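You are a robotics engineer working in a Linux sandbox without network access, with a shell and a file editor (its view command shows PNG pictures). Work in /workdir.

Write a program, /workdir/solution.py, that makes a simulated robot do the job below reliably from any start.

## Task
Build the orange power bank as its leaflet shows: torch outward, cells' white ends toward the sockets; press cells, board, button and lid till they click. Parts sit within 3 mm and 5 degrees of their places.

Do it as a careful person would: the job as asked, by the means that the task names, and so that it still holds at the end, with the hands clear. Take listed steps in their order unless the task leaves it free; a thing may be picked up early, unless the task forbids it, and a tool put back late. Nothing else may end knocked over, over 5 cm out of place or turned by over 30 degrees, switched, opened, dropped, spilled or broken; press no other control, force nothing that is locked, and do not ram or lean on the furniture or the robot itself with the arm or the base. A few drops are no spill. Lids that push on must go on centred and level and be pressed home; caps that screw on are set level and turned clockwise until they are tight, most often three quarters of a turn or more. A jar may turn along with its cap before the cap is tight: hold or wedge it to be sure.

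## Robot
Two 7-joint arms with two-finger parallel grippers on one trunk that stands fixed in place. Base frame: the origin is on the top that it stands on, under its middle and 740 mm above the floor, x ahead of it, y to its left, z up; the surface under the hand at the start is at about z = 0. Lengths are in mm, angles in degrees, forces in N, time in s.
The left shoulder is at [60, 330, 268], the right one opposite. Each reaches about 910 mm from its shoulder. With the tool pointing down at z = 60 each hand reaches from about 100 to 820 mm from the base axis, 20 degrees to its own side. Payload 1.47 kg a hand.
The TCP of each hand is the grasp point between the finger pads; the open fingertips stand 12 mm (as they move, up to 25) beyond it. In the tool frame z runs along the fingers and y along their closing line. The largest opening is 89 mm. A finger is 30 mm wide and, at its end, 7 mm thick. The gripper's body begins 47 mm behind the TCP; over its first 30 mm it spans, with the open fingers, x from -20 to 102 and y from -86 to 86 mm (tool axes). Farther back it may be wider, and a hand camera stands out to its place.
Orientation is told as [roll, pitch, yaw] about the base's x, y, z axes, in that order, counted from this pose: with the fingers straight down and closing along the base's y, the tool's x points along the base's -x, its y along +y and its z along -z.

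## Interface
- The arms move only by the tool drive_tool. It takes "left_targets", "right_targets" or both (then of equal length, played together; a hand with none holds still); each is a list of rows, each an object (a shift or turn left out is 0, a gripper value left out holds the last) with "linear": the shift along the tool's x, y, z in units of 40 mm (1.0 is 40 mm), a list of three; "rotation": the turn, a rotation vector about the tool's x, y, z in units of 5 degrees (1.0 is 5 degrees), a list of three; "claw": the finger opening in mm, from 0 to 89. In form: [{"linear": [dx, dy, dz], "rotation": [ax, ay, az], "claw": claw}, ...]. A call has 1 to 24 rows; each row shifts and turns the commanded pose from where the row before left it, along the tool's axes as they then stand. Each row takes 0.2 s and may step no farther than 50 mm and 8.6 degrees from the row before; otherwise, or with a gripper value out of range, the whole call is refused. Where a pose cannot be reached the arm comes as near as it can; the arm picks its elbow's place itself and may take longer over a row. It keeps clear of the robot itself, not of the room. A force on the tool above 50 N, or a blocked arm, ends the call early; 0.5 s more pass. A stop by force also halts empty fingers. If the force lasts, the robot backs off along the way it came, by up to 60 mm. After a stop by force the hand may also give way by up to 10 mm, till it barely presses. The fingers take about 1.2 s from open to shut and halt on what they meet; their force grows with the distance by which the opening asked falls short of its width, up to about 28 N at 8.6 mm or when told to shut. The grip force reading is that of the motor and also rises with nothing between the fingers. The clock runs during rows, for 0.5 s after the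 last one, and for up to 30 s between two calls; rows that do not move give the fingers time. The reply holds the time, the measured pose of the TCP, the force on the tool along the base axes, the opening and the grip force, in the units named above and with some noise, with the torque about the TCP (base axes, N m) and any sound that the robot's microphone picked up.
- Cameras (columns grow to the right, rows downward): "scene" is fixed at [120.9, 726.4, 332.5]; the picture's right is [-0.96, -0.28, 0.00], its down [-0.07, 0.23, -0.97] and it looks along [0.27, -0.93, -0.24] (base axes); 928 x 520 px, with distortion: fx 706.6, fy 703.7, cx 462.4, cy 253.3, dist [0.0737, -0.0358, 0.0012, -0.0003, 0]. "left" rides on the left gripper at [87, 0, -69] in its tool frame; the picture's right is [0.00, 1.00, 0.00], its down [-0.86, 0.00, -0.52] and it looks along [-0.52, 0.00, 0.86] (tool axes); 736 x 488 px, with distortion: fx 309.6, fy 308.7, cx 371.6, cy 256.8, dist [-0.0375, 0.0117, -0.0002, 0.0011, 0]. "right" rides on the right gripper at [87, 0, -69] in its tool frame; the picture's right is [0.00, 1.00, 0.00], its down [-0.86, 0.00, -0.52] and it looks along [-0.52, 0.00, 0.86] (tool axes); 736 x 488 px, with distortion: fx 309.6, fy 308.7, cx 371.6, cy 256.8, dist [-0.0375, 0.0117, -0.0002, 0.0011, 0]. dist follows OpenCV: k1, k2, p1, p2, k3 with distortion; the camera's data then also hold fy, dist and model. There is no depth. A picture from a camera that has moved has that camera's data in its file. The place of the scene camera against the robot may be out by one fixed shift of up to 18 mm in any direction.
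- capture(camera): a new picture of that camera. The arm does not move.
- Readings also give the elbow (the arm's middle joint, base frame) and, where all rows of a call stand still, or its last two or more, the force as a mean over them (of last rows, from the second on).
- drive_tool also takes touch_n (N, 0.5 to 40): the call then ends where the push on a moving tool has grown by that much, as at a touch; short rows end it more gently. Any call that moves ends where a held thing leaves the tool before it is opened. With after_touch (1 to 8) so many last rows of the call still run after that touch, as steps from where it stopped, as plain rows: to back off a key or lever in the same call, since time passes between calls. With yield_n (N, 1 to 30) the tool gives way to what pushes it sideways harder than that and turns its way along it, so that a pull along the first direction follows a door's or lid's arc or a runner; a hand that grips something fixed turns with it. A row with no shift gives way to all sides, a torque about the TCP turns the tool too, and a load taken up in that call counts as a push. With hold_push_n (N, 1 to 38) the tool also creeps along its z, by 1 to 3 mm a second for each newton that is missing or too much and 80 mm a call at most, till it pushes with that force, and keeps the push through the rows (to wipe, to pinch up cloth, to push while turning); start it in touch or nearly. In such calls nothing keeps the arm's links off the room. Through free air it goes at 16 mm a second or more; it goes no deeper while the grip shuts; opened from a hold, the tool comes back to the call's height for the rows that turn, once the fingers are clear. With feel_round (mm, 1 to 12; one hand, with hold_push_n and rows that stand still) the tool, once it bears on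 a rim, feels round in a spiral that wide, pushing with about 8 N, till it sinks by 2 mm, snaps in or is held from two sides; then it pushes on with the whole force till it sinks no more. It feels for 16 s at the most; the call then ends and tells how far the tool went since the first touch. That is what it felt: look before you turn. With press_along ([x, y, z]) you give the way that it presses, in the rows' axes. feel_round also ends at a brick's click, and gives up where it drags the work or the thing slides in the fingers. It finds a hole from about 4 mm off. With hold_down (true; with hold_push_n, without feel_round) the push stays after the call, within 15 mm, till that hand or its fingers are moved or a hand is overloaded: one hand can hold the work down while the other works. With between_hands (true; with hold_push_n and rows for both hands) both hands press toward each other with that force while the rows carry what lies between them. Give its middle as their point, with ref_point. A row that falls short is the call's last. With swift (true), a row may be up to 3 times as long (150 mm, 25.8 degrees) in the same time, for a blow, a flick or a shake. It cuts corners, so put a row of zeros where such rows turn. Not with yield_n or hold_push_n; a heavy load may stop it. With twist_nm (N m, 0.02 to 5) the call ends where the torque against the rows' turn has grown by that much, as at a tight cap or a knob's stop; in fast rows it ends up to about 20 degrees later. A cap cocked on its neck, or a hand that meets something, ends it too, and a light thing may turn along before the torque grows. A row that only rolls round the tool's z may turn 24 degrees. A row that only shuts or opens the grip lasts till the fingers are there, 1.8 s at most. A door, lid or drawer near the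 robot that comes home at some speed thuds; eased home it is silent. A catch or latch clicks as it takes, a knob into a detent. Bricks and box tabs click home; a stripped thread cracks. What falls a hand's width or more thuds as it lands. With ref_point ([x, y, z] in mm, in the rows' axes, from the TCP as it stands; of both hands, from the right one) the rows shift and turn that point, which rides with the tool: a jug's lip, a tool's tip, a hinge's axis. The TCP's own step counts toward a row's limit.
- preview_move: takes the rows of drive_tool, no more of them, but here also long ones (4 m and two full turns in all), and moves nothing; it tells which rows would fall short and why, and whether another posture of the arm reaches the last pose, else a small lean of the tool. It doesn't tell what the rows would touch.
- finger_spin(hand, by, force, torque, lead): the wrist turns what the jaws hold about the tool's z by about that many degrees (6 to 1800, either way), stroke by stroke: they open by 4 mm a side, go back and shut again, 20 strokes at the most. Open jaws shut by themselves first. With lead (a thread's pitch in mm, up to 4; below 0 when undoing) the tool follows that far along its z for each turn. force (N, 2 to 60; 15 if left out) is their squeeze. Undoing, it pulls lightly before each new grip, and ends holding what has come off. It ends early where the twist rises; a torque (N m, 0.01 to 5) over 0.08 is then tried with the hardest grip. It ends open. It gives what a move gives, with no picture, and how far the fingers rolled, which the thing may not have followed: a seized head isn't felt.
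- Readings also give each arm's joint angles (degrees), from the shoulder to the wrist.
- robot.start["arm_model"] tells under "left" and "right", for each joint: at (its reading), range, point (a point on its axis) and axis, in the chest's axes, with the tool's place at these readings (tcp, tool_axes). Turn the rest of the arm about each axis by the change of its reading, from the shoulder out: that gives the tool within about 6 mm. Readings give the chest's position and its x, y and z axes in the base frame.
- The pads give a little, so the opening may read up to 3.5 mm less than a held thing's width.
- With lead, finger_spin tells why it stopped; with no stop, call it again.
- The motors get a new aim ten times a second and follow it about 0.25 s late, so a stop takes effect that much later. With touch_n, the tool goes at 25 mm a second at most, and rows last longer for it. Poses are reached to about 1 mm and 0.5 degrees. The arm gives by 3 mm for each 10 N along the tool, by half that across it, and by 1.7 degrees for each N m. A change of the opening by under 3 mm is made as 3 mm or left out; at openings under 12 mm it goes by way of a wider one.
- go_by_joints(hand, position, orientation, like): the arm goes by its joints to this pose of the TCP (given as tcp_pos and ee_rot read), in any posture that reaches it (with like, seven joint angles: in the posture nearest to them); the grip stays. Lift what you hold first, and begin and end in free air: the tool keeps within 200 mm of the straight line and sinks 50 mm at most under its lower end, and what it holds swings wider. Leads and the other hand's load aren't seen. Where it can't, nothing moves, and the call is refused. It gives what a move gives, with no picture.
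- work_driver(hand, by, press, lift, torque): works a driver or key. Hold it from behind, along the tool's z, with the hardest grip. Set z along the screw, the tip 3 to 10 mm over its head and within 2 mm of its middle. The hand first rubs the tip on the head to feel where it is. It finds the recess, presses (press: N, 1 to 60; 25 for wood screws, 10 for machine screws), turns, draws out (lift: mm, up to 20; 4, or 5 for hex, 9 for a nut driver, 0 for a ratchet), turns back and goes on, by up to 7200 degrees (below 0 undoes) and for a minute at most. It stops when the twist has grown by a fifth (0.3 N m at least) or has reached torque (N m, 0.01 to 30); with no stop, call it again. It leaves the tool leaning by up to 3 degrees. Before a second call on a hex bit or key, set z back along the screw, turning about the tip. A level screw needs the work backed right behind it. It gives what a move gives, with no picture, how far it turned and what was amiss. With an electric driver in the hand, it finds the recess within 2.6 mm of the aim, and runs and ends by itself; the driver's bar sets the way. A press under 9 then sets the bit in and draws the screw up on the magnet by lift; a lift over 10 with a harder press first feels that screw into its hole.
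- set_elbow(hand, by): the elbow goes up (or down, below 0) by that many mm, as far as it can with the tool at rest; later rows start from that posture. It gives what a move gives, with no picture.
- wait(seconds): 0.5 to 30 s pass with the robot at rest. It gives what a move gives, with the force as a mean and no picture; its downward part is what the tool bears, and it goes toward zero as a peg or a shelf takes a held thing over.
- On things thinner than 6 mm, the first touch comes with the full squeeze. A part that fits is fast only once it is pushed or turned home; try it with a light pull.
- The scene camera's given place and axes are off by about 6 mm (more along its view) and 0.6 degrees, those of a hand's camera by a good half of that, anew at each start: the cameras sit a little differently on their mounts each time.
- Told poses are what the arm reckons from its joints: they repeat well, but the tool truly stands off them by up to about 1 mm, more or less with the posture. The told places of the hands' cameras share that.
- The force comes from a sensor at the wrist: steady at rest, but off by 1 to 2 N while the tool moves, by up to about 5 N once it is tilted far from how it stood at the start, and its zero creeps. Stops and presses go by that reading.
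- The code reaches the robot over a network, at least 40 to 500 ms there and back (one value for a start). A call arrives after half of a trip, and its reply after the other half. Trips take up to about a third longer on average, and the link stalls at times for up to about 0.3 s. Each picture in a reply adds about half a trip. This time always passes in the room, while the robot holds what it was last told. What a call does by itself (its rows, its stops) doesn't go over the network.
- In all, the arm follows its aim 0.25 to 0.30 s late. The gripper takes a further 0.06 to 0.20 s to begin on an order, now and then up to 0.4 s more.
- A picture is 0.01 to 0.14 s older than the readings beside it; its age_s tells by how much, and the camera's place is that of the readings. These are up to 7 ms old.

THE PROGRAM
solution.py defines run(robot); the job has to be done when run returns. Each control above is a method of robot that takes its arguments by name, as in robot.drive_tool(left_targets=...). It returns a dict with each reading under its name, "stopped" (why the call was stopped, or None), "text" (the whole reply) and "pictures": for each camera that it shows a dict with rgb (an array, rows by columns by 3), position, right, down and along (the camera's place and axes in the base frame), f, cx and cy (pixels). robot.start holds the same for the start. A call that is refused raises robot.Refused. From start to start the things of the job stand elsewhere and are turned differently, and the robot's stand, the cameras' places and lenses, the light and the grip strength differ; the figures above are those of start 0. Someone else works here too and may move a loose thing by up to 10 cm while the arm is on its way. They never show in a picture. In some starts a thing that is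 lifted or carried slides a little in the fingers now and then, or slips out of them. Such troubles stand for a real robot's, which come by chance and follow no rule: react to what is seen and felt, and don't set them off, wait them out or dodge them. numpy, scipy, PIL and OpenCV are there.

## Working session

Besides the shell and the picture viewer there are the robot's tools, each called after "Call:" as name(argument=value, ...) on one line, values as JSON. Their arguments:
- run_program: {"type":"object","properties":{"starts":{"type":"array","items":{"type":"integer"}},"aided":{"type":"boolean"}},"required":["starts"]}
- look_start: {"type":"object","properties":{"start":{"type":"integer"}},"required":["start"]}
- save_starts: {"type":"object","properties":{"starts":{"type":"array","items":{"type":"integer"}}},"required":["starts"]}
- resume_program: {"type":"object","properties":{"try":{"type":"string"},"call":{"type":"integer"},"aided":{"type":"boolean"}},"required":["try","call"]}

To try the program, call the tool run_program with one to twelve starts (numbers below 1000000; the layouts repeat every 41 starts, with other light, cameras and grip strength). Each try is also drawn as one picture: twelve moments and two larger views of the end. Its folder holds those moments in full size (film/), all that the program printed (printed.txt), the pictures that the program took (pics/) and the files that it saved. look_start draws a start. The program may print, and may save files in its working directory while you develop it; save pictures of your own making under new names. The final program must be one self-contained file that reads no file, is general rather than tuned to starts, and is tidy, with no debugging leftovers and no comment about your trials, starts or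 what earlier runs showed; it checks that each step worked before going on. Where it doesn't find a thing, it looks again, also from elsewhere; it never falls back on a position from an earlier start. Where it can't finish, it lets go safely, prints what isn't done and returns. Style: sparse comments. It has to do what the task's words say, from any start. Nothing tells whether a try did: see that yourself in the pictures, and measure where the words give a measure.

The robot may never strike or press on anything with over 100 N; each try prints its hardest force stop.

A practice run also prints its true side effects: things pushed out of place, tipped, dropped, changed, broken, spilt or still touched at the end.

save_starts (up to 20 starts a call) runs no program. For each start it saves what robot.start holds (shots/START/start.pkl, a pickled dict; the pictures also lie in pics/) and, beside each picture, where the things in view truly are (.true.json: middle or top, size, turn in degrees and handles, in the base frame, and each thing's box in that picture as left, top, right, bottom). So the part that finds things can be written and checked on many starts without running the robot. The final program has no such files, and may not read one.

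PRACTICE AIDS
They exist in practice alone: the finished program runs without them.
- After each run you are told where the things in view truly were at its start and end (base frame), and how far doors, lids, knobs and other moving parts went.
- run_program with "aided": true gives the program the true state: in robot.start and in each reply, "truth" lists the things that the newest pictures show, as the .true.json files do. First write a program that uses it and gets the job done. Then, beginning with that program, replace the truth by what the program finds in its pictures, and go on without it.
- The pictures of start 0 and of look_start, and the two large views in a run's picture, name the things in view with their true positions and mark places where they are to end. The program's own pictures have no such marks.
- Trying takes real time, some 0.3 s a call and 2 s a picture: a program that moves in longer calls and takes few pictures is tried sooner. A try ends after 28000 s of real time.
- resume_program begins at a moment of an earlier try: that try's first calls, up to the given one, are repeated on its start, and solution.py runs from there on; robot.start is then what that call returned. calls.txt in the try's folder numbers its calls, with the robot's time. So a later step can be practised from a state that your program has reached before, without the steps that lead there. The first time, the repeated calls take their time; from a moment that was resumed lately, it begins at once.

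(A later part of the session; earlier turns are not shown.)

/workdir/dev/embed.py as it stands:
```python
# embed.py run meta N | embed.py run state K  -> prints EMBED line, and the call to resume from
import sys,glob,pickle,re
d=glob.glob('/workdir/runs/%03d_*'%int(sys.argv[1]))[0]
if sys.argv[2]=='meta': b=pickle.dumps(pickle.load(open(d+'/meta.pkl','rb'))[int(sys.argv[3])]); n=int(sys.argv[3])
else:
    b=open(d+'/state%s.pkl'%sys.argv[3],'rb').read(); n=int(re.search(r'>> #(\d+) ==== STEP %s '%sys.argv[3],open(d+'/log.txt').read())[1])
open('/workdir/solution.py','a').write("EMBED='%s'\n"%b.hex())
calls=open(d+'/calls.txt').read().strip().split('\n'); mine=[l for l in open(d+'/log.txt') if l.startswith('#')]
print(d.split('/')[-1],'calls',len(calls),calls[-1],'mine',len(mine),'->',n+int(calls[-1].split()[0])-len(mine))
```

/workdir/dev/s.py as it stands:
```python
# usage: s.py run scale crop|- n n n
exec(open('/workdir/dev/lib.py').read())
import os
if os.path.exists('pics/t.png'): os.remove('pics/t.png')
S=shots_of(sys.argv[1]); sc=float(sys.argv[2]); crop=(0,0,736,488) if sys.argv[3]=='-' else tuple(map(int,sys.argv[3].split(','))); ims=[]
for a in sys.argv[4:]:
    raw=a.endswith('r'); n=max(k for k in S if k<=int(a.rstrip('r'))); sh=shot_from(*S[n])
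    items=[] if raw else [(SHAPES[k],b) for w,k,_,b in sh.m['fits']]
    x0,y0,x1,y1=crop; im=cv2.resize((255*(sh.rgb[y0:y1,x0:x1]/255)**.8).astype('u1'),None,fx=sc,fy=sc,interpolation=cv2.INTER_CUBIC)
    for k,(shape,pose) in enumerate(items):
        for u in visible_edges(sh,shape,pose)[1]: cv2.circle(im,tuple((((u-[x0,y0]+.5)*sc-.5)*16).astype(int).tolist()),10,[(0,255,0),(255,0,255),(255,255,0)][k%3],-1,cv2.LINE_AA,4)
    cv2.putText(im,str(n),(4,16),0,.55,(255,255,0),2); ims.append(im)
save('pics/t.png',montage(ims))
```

Call:
run_program(starts=[0,2,5,13], aided=true)

```text
start 0: the program ran to its end; ended at 669 s after 564 calls; force stops 0; side effects: pb lid is still touched; picture: runs/027_start0/film.png
truly, at the start (base frame, mm): orange bank shell middle [265.0, -91.0, 6.0], turned -22.0 degrees; white torch plate middle [197.0, -272.0, 15.0], turned -84.0 degrees; blue contact plate middle [200.0, -310.0, 15.0], turned -84.0 degrees; black socket plate middle [204.0, -348.0, 15.0], turned -84.0 degrees; grey foam pad middle [414.0, -305.0, 15.0], turned -90.0 degrees; grey foam pad middle [476.0, -305.0, 15.0], turned -90.0 degrees; green battery cell middle [274.0, 172.0, 9.0], turned -159.0 degrees; green battery cell middle [124.0, -39.0, 9.0], turned 173.0 degrees; green battery cell middle [203.0, -30.0, 9.0], turned -18.0 degrees; green battery cell middle [360.0, 73.0, 9.0], turned -111.0 degrees; red power board middle [299.0, -207.0, 17.0], turned -82.0 degrees; yellow push button middle [342.0, -270.0, 7.0], turned -123.0 degrees; orange bank lid middle [449.0, -82.0, 7.0], turned -71.0 degrees; foam pad rest middle [445.0, -305.0, 7.0], turned -90.0 degrees; power board rest middle [299.0, -206.0, 7.0], turned -82.0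 degrees; leaflet middle [615.0, -147.0, 133.0], turned -91.0 degrees
truly, at the end (base frame, mm): orange bank shell middle [271.0, -89.0, 6.0], turned -23.0 degrees; white torch plate middle [187.0, -53.0, 14.0], turned -23.0 degrees; blue contact plate middle [255.0, -82.0, 14.0], turned -23.0 degrees; black socket plate middle [354.0, -123.0, 14.0], turned -23.0 degrees; grey foam pad middle [222.0, -68.0, 23.0], turned 157.0 degrees; grey foam pad middle [290.0, -97.0, 23.0], turned -23.0 degrees; green battery cell middle [292.0, -86.0, 12.0], turned -23.0 degrees; green battery cell middle [226.0, -57.0, 12.0], turned -23.0 degrees; green battery cell middle [284.0, -106.0, 12.0], turned -23.0 degrees; green battery cell middle [217.0, -78.0, 12.0], turned -23.0 degrees; red power board middle [336.0, -116.0, 14.0], turned -22.0 degrees; yellow push button middle [328.0, -113.0, 21.0], turned -134.0 degrees; orange bank lid middle [92.0, -137.0, 153.0], turned 0.0 degrees; grey plate rest middle [200.0, -310.0, 5.0], turned -84.0 degrees; power board rest middle [299.0, -206.0, 7.0], turned -82.0 degrees; white cell rest middle [229.0, 46.0, 3.0], turned -105.0 degrees
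TROUBLE the shell is not to be seen

start 2: the program ran to its end; ended at 783 s after 598 calls; force stops 0; side effects: pb lid is still touched; picture: runs/027_start2/film.png
truly, at the start (base frame, mm): orange bank shell middle [125.0, -162.0, 6.0], turned -100.0 degrees; white torch plate middle [257.0, -269.0, 15.0], turned -96.0 degrees; blue contact plate middle [253.0, -307.0, 15.0], turned -96.0 degrees; black socket plate middle [249.0, -345.0, 15.0], turned -96.0 degrees; grey foam pad middle [359.0, -370.0, 15.0], turned -95.0 degrees; grey foam pad middle [421.0, -376.0, 15.0], turned -95.0 degrees; green battery cell middle [419.0, -67.0, 9.0], turned 85.0 degrees; green battery cell middle [155.0, 92.0, 9.0], turned -54.0 degrees; green battery cell middle [248.0, -189.0, 9.0], turned 109.0 degrees; green battery cell middle [308.0, -117.0, 9.0], turned -85.0 degrees; red power board middle [435.0, -191.0, 17.0], turned -71.0 degrees; yellow push button middle [371.0, -277.0, 7.0], turned -64.0 degrees; orange bank lid middle [453.0, 148.0, 7.0], turned 15.0 degrees; leaflet middle [619.0, -130.0, 133.0], turned -90.0 degrees; foam pad rest middle [390.0, -373.0, 7.0], turned -95.0 degrees; white cell rest middle [305.0, 45.0, 3.0], turned -90.0 degrees
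truly, at the end (base frame, mm): grey foam pad middle [113.0, -95.0, 13.0], turned 96.0 degrees; grey foam pad middle [110.0, -176.0, 8.0], turned 96.0 degrees; orange bank lid middle [146.0, -146.0, 40.0], turned -83.0 degrees; grey plate rest middle [253.0, -307.0, 5.0], turned -96.0 degrees; white cell rest middle [305.0, 45.0, 3.0], turned -90.0 degrees; power board rest middle [435.0, -190.0, 7.0], turned -71.0 degrees; foam pad rest middle [390.0, -373.0, 7.0], turned -95.0 degrees
TROUBLE the lid does not go into its place

start 5: the program ran to its end; ended at 248 s after 153 calls; force stops 0; side effects: pb bridge is still touched; picture: runs/027_start5/film.png
truly, at the start (base frame, mm): orange bank shell middle [280.0, -376.0, 6.0], turned 149.0 degrees; white torch plate middle [246.0, -536.0, 15.0], turned -90.0 degrees; blue contact plate middle [246.0, -574.0, 15.0], turned -90.0 degrees; black socket plate middle [246.0, -612.0, 15.0], turned -90.0 degrees; grey foam pad middle [317.0, -684.0, 15.0], turned -87.0 degrees; grey foam pad middle [379.0, -682.0, 15.0], turned -87.0 degrees; green battery cell middle [141.0, -572.0, 9.0], turned -28.0 degrees; green battery cell middle [162.0, -245.0, 9.0], turned 4.0 degrees; green battery cell middle [456.0, -259.0, 9.0], turned 26.0 degrees; green battery cell middle [290.0, -152.0, 9.0], turned -151.0 degrees; red power board middle [335.0, -545.0, 17.0], turned -86.0 degrees; yellow push button middle [258.0, -658.0, 7.0], turned -84.0 degrees; orange bank lid middle [440.0, -470.0, 7.0], turned 81.0 degrees; grey plate rest middle [246.0, -574.0, 5.0], turned -90.0 degrees; purple back cover middle [325.0, 150.0, 35.0], turned -90.0 degrees; power board rest middle [335.0,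 -545.0, 7.0], turned -86.0 degrees
truly, at the end (base frame, mm): orange bank shell middle [280.0, -377.0, 6.0], turned 149.0 degrees; white torch plate middle [358.0, -424.0, 14.0], turned 149.0 degrees; blue contact plate middle [295.0, -387.0, 27.0], turned 150.0 degrees; black socket plate middle [246.0, -612.0, 15.0], turned -90.0 degrees; grey foam pad middle [317.0, -684.0, 15.0], turned -87.0 degrees; grey foam pad middle [379.0, -682.0, 15.0], turned -87.0 degrees; green battery cell middle [141.0, -572.0, 9.0], turned -28.0 degrees; green battery cell middle [162.0, -245.0, 9.0], turned 4.0 degrees; green battery cell middle [456.0, -259.0, 9.0], turned 26.0 degrees; green battery cell middle [290.0, -152.0, 9.0], turned -151.0 degrees; red power board middle [335.0, -545.0, 17.0], turned -86.0 degrees; yellow push button middle [258.0, -658.0, 7.0], turned -84.0 degrees; orange bank lid middle [440.0, -470.0, 7.0], turned 81.0 degrees; white cell rest middle [305.0, -255.0, 3.0], turned -90.0 degrees; power board rest middle [335.0, -545.0, 7.0], turned -86.0 degrees; grey plate rest middle [246.0, -574.0, 5.0], turned -90.0 degrees
TROUBLE the contact plate does not go into its place

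start 13: the program ran to its end; ended at 739 s after 537 calls; force stops 0; side effects: none; picture: runs/027_start13/film.png
truly, at the start (base frame, mm): orange bank shell middle [309.0, -130.0, 6.0], turned -84.0 degrees; white torch plate middle [256.0, -257.0, 15.0], turned -89.0 degrees; blue contact plate middle [256.0, -295.0, 15.0], turned -89.0 degrees; black socket plate middle [257.0, -333.0, 15.0], turned -89.0 degrees; grey foam pad middle [413.0, -298.0, 15.0], turned -88.0 degrees; grey foam pad middle [475.0, -296.0, 15.0], turned -88.0 degrees; green battery cell middle [165.0, -217.0, 9.0], turned -26.0 degrees; green battery cell middle [99.0, 48.0, 9.0], turned 109.0 degrees; green battery cell middle [470.0, -33.0, 9.0], turned -89.0 degrees; red power board middle [331.0, -306.0, 17.0], turned -86.0 degrees; yellow push button middle [303.0, -379.0, 7.0], turned -65.0 degrees; orange bank lid middle [402.0, -137.0, 7.0], turned -96.0 degrees; leaflet middle [619.0, -112.0, 133.0], turned -89.0 degrees; white cell rest middle [305.0, 45.0, 3.0], turned -90.0 degrees; power board rest middle [331.0, -305.0, 7.0], turned -86.0 degrees; grey plate rest middle [256.0, -295.0, 5.0], turned -89.0 degrees
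truly, at the end (base frame, mm): orange bank shell middle [307.0, -132.0, 6.0], turned -84.0 degrees; blue contact plate middle [305.0, -116.0, 14.0], turned -84.0 degrees; black socket plate middle [316.0, -222.0, 14.0], turned -84.0 degrees; grey foam pad middle [301.0, -80.0, 23.0], turned -84.0 degrees; grey foam pad middle [309.0, -152.0, 23.0], turned -84.0 degrees; green battery cell middle [290.0, -80.0, 12.0], turned -84.0 degrees; green battery cell middle [297.0, -152.0, 12.0], turned -84.0 degrees; green battery cell middle [320.0, -150.0, 12.0], turned -84.0 degrees; green battery cell middle [312.0, -78.0, 12.0], turned -84.0 degrees; red power board middle [314.0, -203.0, 14.0], turned -84.0 degrees; yellow push button middle [313.0, -195.0, 21.0], turned -142.0 degrees; orange bank lid middle [307.0, -132.0, 20.0], turned -84.0 degrees; purple back cover middle [325.0, 450.0, 35.0], turned -90.0 degrees; leaflet middle [619.0, 450.0, 133.0], turned -90.0 degrees; clamped phone middle [329.0, 450.0, 19.0], turned -90.0 degrees; port board rest middle [265.0, 585.0, 7.0], turned -90.0 degrees
DONE
```

```bash
cd /workdir && cat > dev/n.sh <<'E'
# n.sh run_start [from] [to]  : notes, short
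grep -E '^(>>|ODD|REF)' /workdir/runs/$1/log.txt | awk -v a=${2:-0} -v b=${3:-99999} '{n=substr($2,2)+0; if ($1=="REFUSED" || (n>=a && n<=b)) print}' | sed -E 's/^>> //; s/ +/ /g; s/\[ /[/g; s/true-fit/T/; s/ tilt 0$//; s/-0\. /0 /g; s/0\. /0 /g; s/np.float64//g; s/array//g' | cut -c1-${W:-150}
E
sh dev/n.sh 027_start5; sh dev/n.sh 027_start0 380
```

```text
#12 calibrated left 0.98 [1.83 0.43 5.23 0.22 0.12 0.02]
#26 calibrated right 0.99 [0.58 2.32 2.62 -0.09 -0.25 -0.09]
#39 stock 5 1 {}
#39 ==== STEP 0 torch plate real 64s
#39 plan torch plate right cost 54 price 0 [245.12 -537.89] lift 0.0
#49 sight torch plate [-1.44 2. -0.26 0 0 -0.52] 0.98 | T [-1.1 0.5 0 ] 0
#52 shut torch plate [0.09 0.45 0.37 0 -0.1 -0.03] (2.4, 24.4) 
#58 load torch plate [-0.01 0.79 -0.17 1.97 -0.01 0.01] 0.96 | T [0.8 1.5 0.1] -0
#58 shell [-0.22 -0.79 0.26 0.01 0 -0.16] 0.96 | T [-0.4 0.7 -0.3] -0
#61 shell [-0.26 -0.04 -0.12 0.02 0.01 0.03] 0.95 | T [-0.7 0.8 -0.2] -0
#63 down torch plate [0.62 -0.11 -0.34 0.2 0 -0.16] 0.0 
#69 shell [0.11 -0.09 0 0.01 0 -0.02] 0.95 | T [0.4 0.6 -0.2] -0
#69 check torch plate [-0.4 0.01 0.19 -0.19 0.07 0.13] 0.99 | T [-0.5 0.4 0.4] -0
#69 paint torch plate 0.97
#69 ==== STEP 1 contact plate real 109s
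#69 plan contact plate right cost 66 price 0 [245.35 -575.76] lift 0.0
#79 sight contact plate [-1.41 -1.31 0.94 0 0 0.19] 0.85 | T [1.9 0.3 -1.2] 0
#82 shut contact plate [-0.25 -0.16 0.06 -0.1 0 0.14] (2.4, 24.6) 
#88 load contact plate [0.02 0.74 -0.04 -0.23 0 0.01] 0.94 | T [-1.2 -0.9 -1. ] 0
#88 shell [0.12 -0.8 0.01 0 -0.01 0.1 ] 0.96 | T [0.1 -0.1 -0.2] -0
#91 shell [-0.07 0.2 -0.22 -0.01 0 -0.02] 0.96 | T [0.1 0.1 0 ] -0
#96 down contact plate [0.01 0.34 -11.54 0 -0.2 -0.21] 0.0 
#100 shell [0.07 0.14 0.41 -0.01 0 0.01] 0.95 | T [0.2 0.2 -0.4] -0
#104 down contact plate [0.33 0.53 -11.03 -0.1 -0.2 -0.19] 0.0 
#108 shell [0.08 -0.02 -0.12 0 0 -0.01] 0.96 | T [0.3 0.1 -0.3] -0
#110 down contact plate [0.56 0.15 -11.04 0 -0.2 -0.2 ] 0.0 
#114 shell [0.05 0.06 0.03 0 -0.01 0.04] 0.96 | T [0.4 0.1 -0.3] -0
#122 down contact plate [0.4 0.61 -11.02 -0.1 -0.2 -0.16] 0.0 
#126 shell [-0.16 -0.22 0 0 0 0 ] 0.96 | T [0.1 0 -0.3] -0
#128 down contact plate [0.1 0.55 -11.01 -0.1 -0.2 -0.16] 0.0 
#132 shell [0.02 0.09 -0.14 -0.01 -0.01 0.01] 0.95 | T [0.2 0.1 -0.1] -0
#136 down contact plate [0.43 1.09 -10.35 0 -0.2 -0.15] 0.0 
#140 shell [-0.27 0.11 0 -0.01 0 -0.09] 0.95 | T [0 -0.7 -0.1] -0
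#146 down contact plate [0.12 0.77 -11.36 -0.1 -0.2 -0.24] 0.0 
#150 shell [0.06 0.02 0.01 0 0 0.01] 0.95 | T [0.1 -0.7 -0.2] -0
#152 down contact plate [-0.44 0.32 -10.65 0 -0.2 -0.22] 0.0 
#387 sight button [-0.1 -1.1 0.8 0 0 0 ] 0.89 | T [0.1 -0.5 -0.8] -110
#390 shut button [0.27 -0.48 0.48 0 0 0.05] (11.9, 28.1) 
#397 load button [-1.06 0 -0.61 0 1.22 0 ] 0.9 | T [0.3 -1.1 0.8] -110
#397 shell [-0.57 0.79 -0.08 0 0 0.06] 0.99 | T [-0.2 -0.8 -1.9] 0
#400 shell [-0.07 -0.09 0.21 0 -0.01 -0.08] 1.0 | T [-0.1 -0.8 -2.1] 0
#404 down button [0.91 0.75 -0.72 0 0.1 -0.28] 0.0 
#410 shell [0.82 0 -0.06 0 0 0 ] 0.98 | T [-0.9 -0.5 -2. ] 0
#410 check button [-0.86 0.15 0.04 0 0.38 0 ] 0.87 | T [-0.1 -1. 0.2] -112
#410 paint button 0.92
#415 touch button [0.53 0.69 -2.26 0 0.1 -0.07] [0.4 0 0 ] 
#419 pressed button [0.7 0.83 -0.76 -0.2 0.4 0.03] (([-1. , 1.5, 12.7]), 1) 
#422 ==== STEP 9 pad real 443s
#422 plan pad left cost 65 price 18 [414.32 -304.18] lift 0.0
#433 sight pad [-0.53 -0.13 1.16 0 0 -0.5 ] 0.87 | T [-0.4 -0.3 -1.2] -180
#436 shut pad [-0.18 -0.15 0.28 -0.07 0.1 -0.16] (36.7, 5.0) 
#443 load pad [2.13 0 -4.86 0 -3.98 -0.01] 0.82 | T [-2.9 0 4.4] -180
#443 shell [-0.08 0.6 0.03 0 -0.02 0.22] 0.99 | T [0 -1. -2.1] 0
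#446 shell [-0.06 -0.31 -0.03 0 -0.01 -0.06] 0.98 | T [0.2 -0.8 -2. ] 0
#448 down pad [-0.5 -0.15 -0.42 -0.24 -0.1 0.18] 0.0 
#454 shell [0.12 0.19 0.13 0 -0.02 0.04] 0.99 | T [0 -0.9 -2.2] 0
#454 check pad [0.26 -0.23 -0.81 -0.07 0.07 -0.35] 0.96 | T [-0.4 -0.4 -1.3] -180
#454 paint pad 0.97
#454 ==== STEP 10 pad real 477s
#454 plan pad right cost 93 price 0 [477.24 -304.52] lift 0.0
#466 calibrated right 0.98 [5.15 1.74 -6.93 0.01 -0.11 -0.18]
#475 sight pad [0.31 -2.04 -0.99 0 0 -0.91] 0.97 | T [0.8 -0.1 1. ] 0
#478 shut pad [-0.44 -0.41 0.34 0.1 0.1 -0.2 ] (36.7, 4.3) 
#484 load pad [3.55 0.01 -3.84 0 -2.68 -0.01] 0.9 | T [-2.6 1.5 4.6] 0
#484 shell [0 -1.23 -1.02 0 0 -0.2 ] 1.0 | T [0.5 0.2 -1.1] 0
#487 shell [0 -0.27 -0.37 0 0 -0.06] 0.97 | T [0.6 0.5 -0.8] 0
#496 down pad [-0.98 -0.18 0.51 0.1 0 -0.13] 0.0 
#502 shell [-0.44 0.1 -0.41 0 -0.01 0.15] 1.0 | T [0.9 0.2 -0.3] 0
#502 check pad [2.25 -0.22 -0.72 0.05 0.04 -0.19] 0.93 | T [0.1 1. 1.4] 0
#502 paint pad 0.97
#502 ==== STEP 11 lid real 530s
#502 plan lid right cost 51 price 0 [449.66 -80.43] lift 0.0
#511 sight lid [0.86 -1.93 -1.46 0 0 0.13] 0.99 | T [0.9 -0.1 1.5] 0
#511 way lid 0.98 0.77
#514 shut lid [0.31 -0.43 0.84 0 0 0.19] (46.4, 22.7) 
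#525 load lid [-0.12 -0.01 -0.1 0 -0.17 0.1 ] 0.99 | T [0.6 0.6 0.7] 0
#525 shell [0 0 0 0 0 0.] 0.0 | T [0.9 0.2 -0.3] 0
#525 again the shell is not where it was
#540 stock 5 0 {}
REFUSED go_by_joints {'hand': 'right', 'position': [229.48120846454805, 61.99999999977396, 168.50307396107237], 'orientation': [-2.0531056698370122e-1
REFUSED go_by_joints {'hand': 'right', 'position': [229.48115250974206, 61.99972790628897, 181.0030454601913], 'orientation': [5.529499574086434e-05, 
REFUSED go_by_joints {'hand': 'right', 'position': [229.49119675970434, 61.964992632387336, 218.4855938566652], 'orientation': [-0.002009828797224534,
REFUSED go_by_joints {'hand': 'right', 'position': [356.4080012788157, -4.975216568194597, 194.2496964959256], 'orientation': [-9.601207669337906, -5.
REFUSED go_by_joints {'hand': 'right', 'position': [266.0917946920724, -7.834145363406556, 130.01309053145667], 'orientation': [-17.181971942339164, 7
REFUSED go_by_joints {'hand': 'right', 'position': [263.8069723414295, 123.04413896794671, 261.93344437649216], 'orientation': [1.0976362800786295, 8.
#558 stock 11 0 {}
```

```bash
cd /workdir && cat >> dev/lib.py <<'E'
def runof(r): return sorted(glob.glob('/workdir/runs/%03d_*'%int(r)))[0] if str(r).isdigit() else '/workdir/runs/'+r
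E
sed -i "s|d=glob.glob('/workdir/runs/%03d_\*'%int(sys.argv\[1\]))\[0\]|d='/workdir/runs/'+sys.argv[1]|" dev/embed.py
sh dev/n.sh 027_start2 400 | grep -v -E 'paint|way' ; grep -E '^#(8[0-9]|9[0-9]|10[0-4]) ' runs/027_start5/log.txt | cut -c1-230 | grep -E 'drive' | sed -E 's/ q=\[[^]]*\]//' | tail -12; python3 dev/s.py 027_start5 2.2 250,190,490,420 88 91 100 150
```

```text
#401 shut button [0.33 0.3 -0.16 -0.1 0.1 -0.25] (12.0, 18.8) 
#409 load button [0.72 0 -0.74 0 -0.74 0 ] 1.0 | T [-0.3 0.3 1.1] 159
#409 shell [0.14 0.04 0.22 0 -0.01 0.06] 1.0 | T [-0.6 1. -0.6] -0
#412 shell [-0.33 0.02 -0.04 0 -0.02 0.01] 1.0 | T [-0.6 0.7 -0.5] -0
#414 down button [-0.09 -0.34 -0.92 0 0.1 -0.02] 0.0 
#420 shell [0.07 -0.1 -0.01 0 -0.01 -0.01] 0.99 | T [-0.5 -0.2 -0.5] -0
#420 check button [0.99 -0.3 -0.14 0 -0.54 0 ] 1.0 | T [-0.1 0.5 1.9] 158
#425 touch button [-0.71 -0.14 -2.67 0 0.1 -0.03] [1.2 0.3 0.7] 
#428 pressed button [-0.47 -0.42 -1.27 -0.1 -0.1 -0.03] (([1.3, 2.4, 11. ]), 1) 
#431 ==== STEP 9 pad real 467s
#431 plan pad left cost 80 price 18 [359.6 -370 ] lift 0.0
#443 sight pad [0.27 -0.04 -0.21 0 0 -0.05] 0.8 | T [-0.5 0.3 0.1] 0
#446 shut pad [-0.33 0.05 -0.63 -0.02 0.1 -0.08] (36.4, 4.3) 
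#453 load pad [4.93 0 -3.92 0 -1.9 0 ] 0.91 | T [0.5 -4.8 3.8] -0
#453 shell [-0.69 -0.31 -0.01 0 0.01 -0.12] 1.0 | T [-0.1 -0.9 -0.5] -0
#456 shell [0.85 -0.05 -0.47 0 0 0.08] 1.0 | T [-0.1 0 0 ] -0
#458 down pad [-0.78 0.33 -0.46 0.21 0 0.03] 0.0 
#464 shell [-0.17 0.04 0.39 0 0.02 -0.02] 0.94 | T [-0.2 -0.2 -0.4] -0
#464 check pad [-0.97 -0.35 -0.61 -0.1 0.26 -0.13] 0.96 | T [-0.1 -0.9 0.2] -180
#464 ==== STEP 10 pad real 511s
#464 plan pad right cost 121 price 0 [420.86 -375.43] lift 0.0
#476 calibrated right 0.99 [2.59 0.26 -0.82 -0.08 0.14 -0.09]
#485 sight pad [0.69 -0.29 -0.87 0 0 -0.07] 0.85 | T [0.5 0.1 0.8] 0
#488 shut pad [0.42 0.36 -0.13 0 0 -0.04] (35.6, 5.7) 
REFUSED go_by_joints {'hand': 'right', 'position': [147.27935756315566, -161.55634937547572, 84.25412351574587], 'orientation': [-3.923551338381483e-0
REFUSED go_by_joints {'hand': 'right', 'position': [147.27935756315566, -161.55634937547572, 84.25412351574587], 'orientation': [-3.923551338381483e-0
REFUSED go_by_joints {'hand': 'right', 'position': [147.27887983826423, -161.55623379927522, 96.75456631758766], 'orientation': [-0.000206972925398947
#496 load pad [-0.01 0 -0.19 0 -0.26 0 ] 0.53 | T [-0.3 -0.3 0.8] -0
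#496 shell [0.17 0.36 -0.04 0 0 -0.01] 0.99 | T [-0.5 -0.1 -0.4] -0
#499 shell [0.34 -0.31 -0.13 0 0 0.08] 0.99 | T [-0.3 0.3 -0.3] -0
#501 down pad [0.45 0.06 -0.02 0 -0.1 0.08] 0.0 
#507 shell [-0.08 0.13 0.21 0 0.01 -0.06] 0.99 | T [-0.4 0.2 -0.5] -0
#507 check pad [0.78 -0.13 -0.94 0.02 0.31 -0.13] 1.0 | T [-0.4 0.3 0.5] -180
#507 ==== STEP 11 lid real 562s
#507 plan lid left cost 73 price 0 [452.32 148.06] lift 0.0
#520 sight lid [0.63 0.28 -0.94 0 0 -0.06] 1.0 | T [0.1 -0.5 1. ] -0
#523 shut lid [0.93 -0.16 -0.31 -0.1 0.1 0.11] (46.3, 23.9) 
#536 load lid [-0.12 0 0.33 0 -0.42 0.02] 1.0 | T [-0.3 -0.4 1. ] -0
#536 shell [5.8 0.62 -0.03 0 0 0.49] 0.82 | T [-1.6 5.9 -0.4] -1
#538 down lid [0.13 0.09 -8.91 -0.1 0 -0.09] 0.0 
#548 down lid [0.3 0.41 -9.11 0.2 0.4 -0.09] 0.0 
#553 down lid [-0.21 0.39 -2.51 -0.3 -0.4 0.01] 0.0 
#563 down lid [0.49 0.49 -9.41 0.1 0.1 0.01] 0.0 
#572 down lid [-0.05 0.48 -9.01 0.2 0.2 0.01] 0.0 
#579 down lid [-0.01 0.77 -10.71 0.1 -0.1 -0.09] 0.0 
#589 down lid [0.48 0.01 -5.51 0.1 0 -0.09] 0.0 
#594 down lid [0.14 0.6 -8.11 0 0.5 0.01] 0.0 
#89 drive_tool right {} t=165.7 p=[295.0, -384.7, 54.2] r=[0.0, -0.2, -120.6] F=[0.5, -0.3, 0.1] w=2.4 g=24.4
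#92 drive_tool right {'touch_n': 4} t=169.3 p=[295.6, -385.1, 49.1] r=[0.0, -0.2, -120.7] F=[0.5, -0.3, 0.9] w=2.4 g=24.6
#93 drive_tool right {} t=170.4 p=[295.5, -385.0, 52.9] r=[0.1, -0.2, -120.7] F=[0.0, -0.5, 0.1] w=2.4 g=24.2
#94 drive_tool right {'touch_n': 4} t=172.0 p=[295.7, -385.1, 49.2] r=[0.0, -0.2, -120.7] F=[-0.2, -0.5, -0.1] w=2.4 g=24.2
#95 drive_tool right {} t=173.1 p=[295.4, -385.0, 53.6] r=[0.1, -0.2, -120.7] F=[0.5, -0.3, -0.1] w=2.4 g=24.9
#96 drive_tool right {'touch_n': 4} t=174.9 p=[295.5, -385.1, 49.0] r=[0.0, -0.2, -120.7] F=[0.6, -0.4, 0.5] w=2.4 g=24.8 ["stopped in row 3 (right hand): the force on the tool chan
#97 drive_tool right {} t=176.1 p=[295.5, -385.0, 52.3] r=[0.1, -0.2, -120.7] F=[0.2, -0.4, 0.2] w=2.4 g=24.6
#98 drive_tool right {} t=177.2 p=[295.2, -385.1, 54.3] r=[0.0, -0.2, -120.7] F=[0.2, -0.1, -0.1] w=2.4 g=24.5
#101 drive_tool right {'touch_n': 4} t=180.8 p=[295.6, -385.2, 49.4] r=[0.0, -0.2, -120.7] F=[0.2, -0.6, 0.0] w=2.4 g=24.5
#102 drive_tool right {} t=182.0 p=[295.2, -385.2, 53.3] r=[0.1, -0.2, -120.7] F=[0.2, -0.1, 0.2] w=2.4 g=24.4
#103 drive_tool right {'touch_n': 4} t=183.6 p=[295.4, -385.0, 49.3] r=[0.0, -0.2, -120.7] F=[0.6, -0.5, -0.2] w=2.4 g=24.2
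#104 drive_tool right {'touch_n': 5} t=185.1 p=[295.7, -385.0, 48.9] r=[0.1, -0.2, -120.7] F=[0.5, -0.5, 0.5] w=2.4 g=24.7 ["stopped in row 3 (right hand): the force on the tool cha
```

View /workdir/pics/t.png

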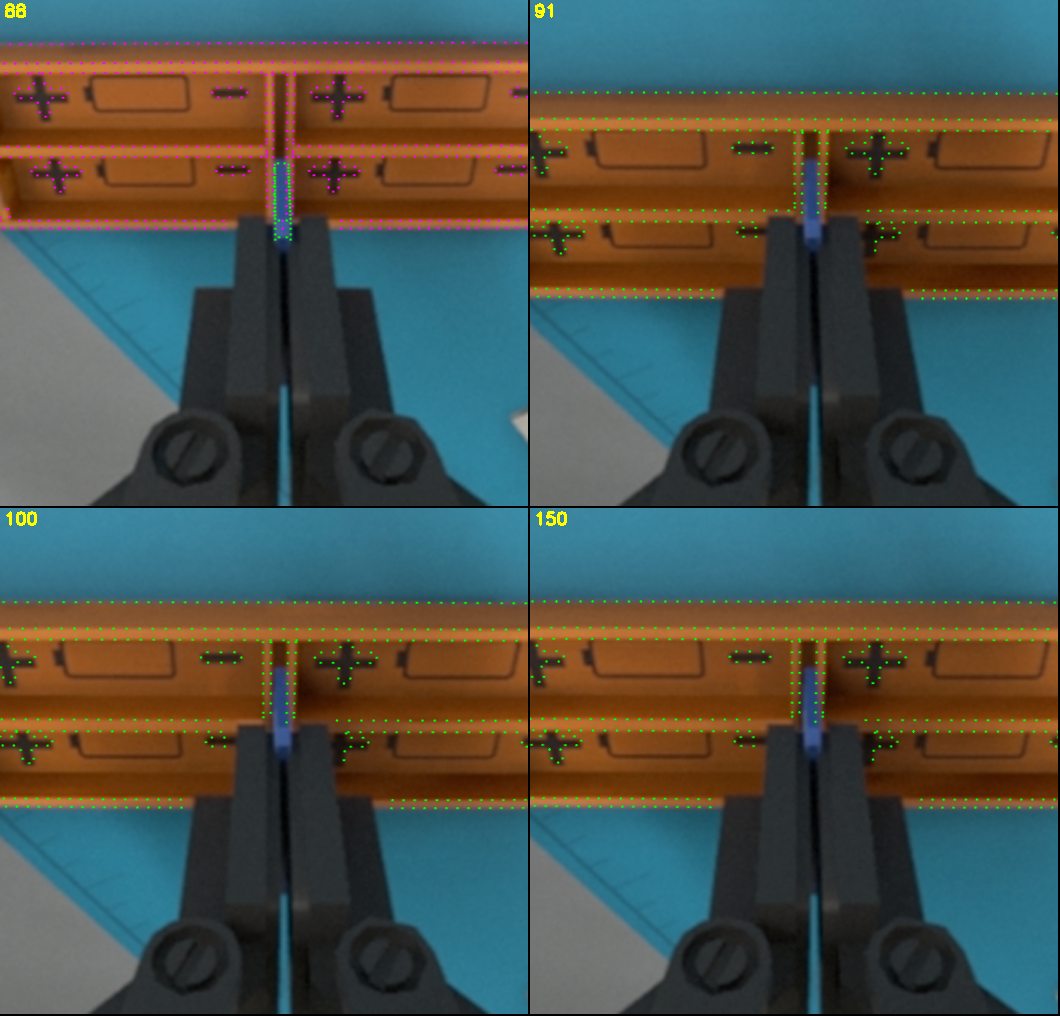

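```bash
cd /workdir && grep -A12 '#540 capture\|#539 capture' runs/027_start0/log.txt | grep find | head; grep -E '^#5(1[5-9]|2[0-5]) ' runs/027_start0/log.txt | cut -c1-110; python3 dev/s.py 027_start0 .52 - 523 525 531r 534r 537r 540r; cp pics/t.png pics/t0.png; python3 dev/s.py 027_start2 .52 - 533 536; python3 -c "
import cv2,numpy as np
a=cv2.imread('pics/t0.png');b=cv2.imread('pics/t.png');b=cv2.copyMakeBorder(b,0,0,0,a.shape[1]-b.shape[1],0);cv2.imwrite('pics/t.png',np.vstack([a,b]))"
```

```text
   find shell 0.50 0.86 [269.87 -87.7    0.13]
   find cell rest 0.93 0.84 [228.34  46.29   0.03]
   find cell rest 0.80 0.21 [533.54 226.23  -0.  ]
#515 drive_tool right {} t=611.4 p=[447.6, -81.5, 42.2] r=[0.0, 0.0, -71.6] F=[0.0, 0.3, -0.5] w=46.4 g=22.9 q
#516 drive_tool right {} t=612.4 p=[447.7, -81.7, 66.1] r=[0.0, 0.0, -71.6] F=[-0.1, 0.4, -0.1] w=46.4 g=22.8 
#517 go_by_joints right {} t=613.9 p=[268.8, -89.4, 78.3] r=[0.1, 0.2, -23.3] F=[-0.2, 0.1, -0.2] w=46.4 g=22.
#518 preview_move right {} ['every row is in reach']
#519 preview_move right {} ['every row is in reach']
#520 drive_tool right {} t=615.2 p=[289.8, -42.9, 78.5] r=[-0.2, -0.2, -23.2] F=[-0.2, 0.1, -0.2] w=46.4 g=22.
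#521 wait None {'seconds': 0.5}
#522 capture None {'camera': 'right'}
#523 drive_tool right {} t=617.4 p=[269.1, -88.8, 78.8] r=[-0.1, -0.2, -23.2] F=[0.0, 0.7, -0.1] w=46.4 g=23.2
#524 wait None {'seconds': 0.5}
#525 capture None {'camera': 'right'}
```

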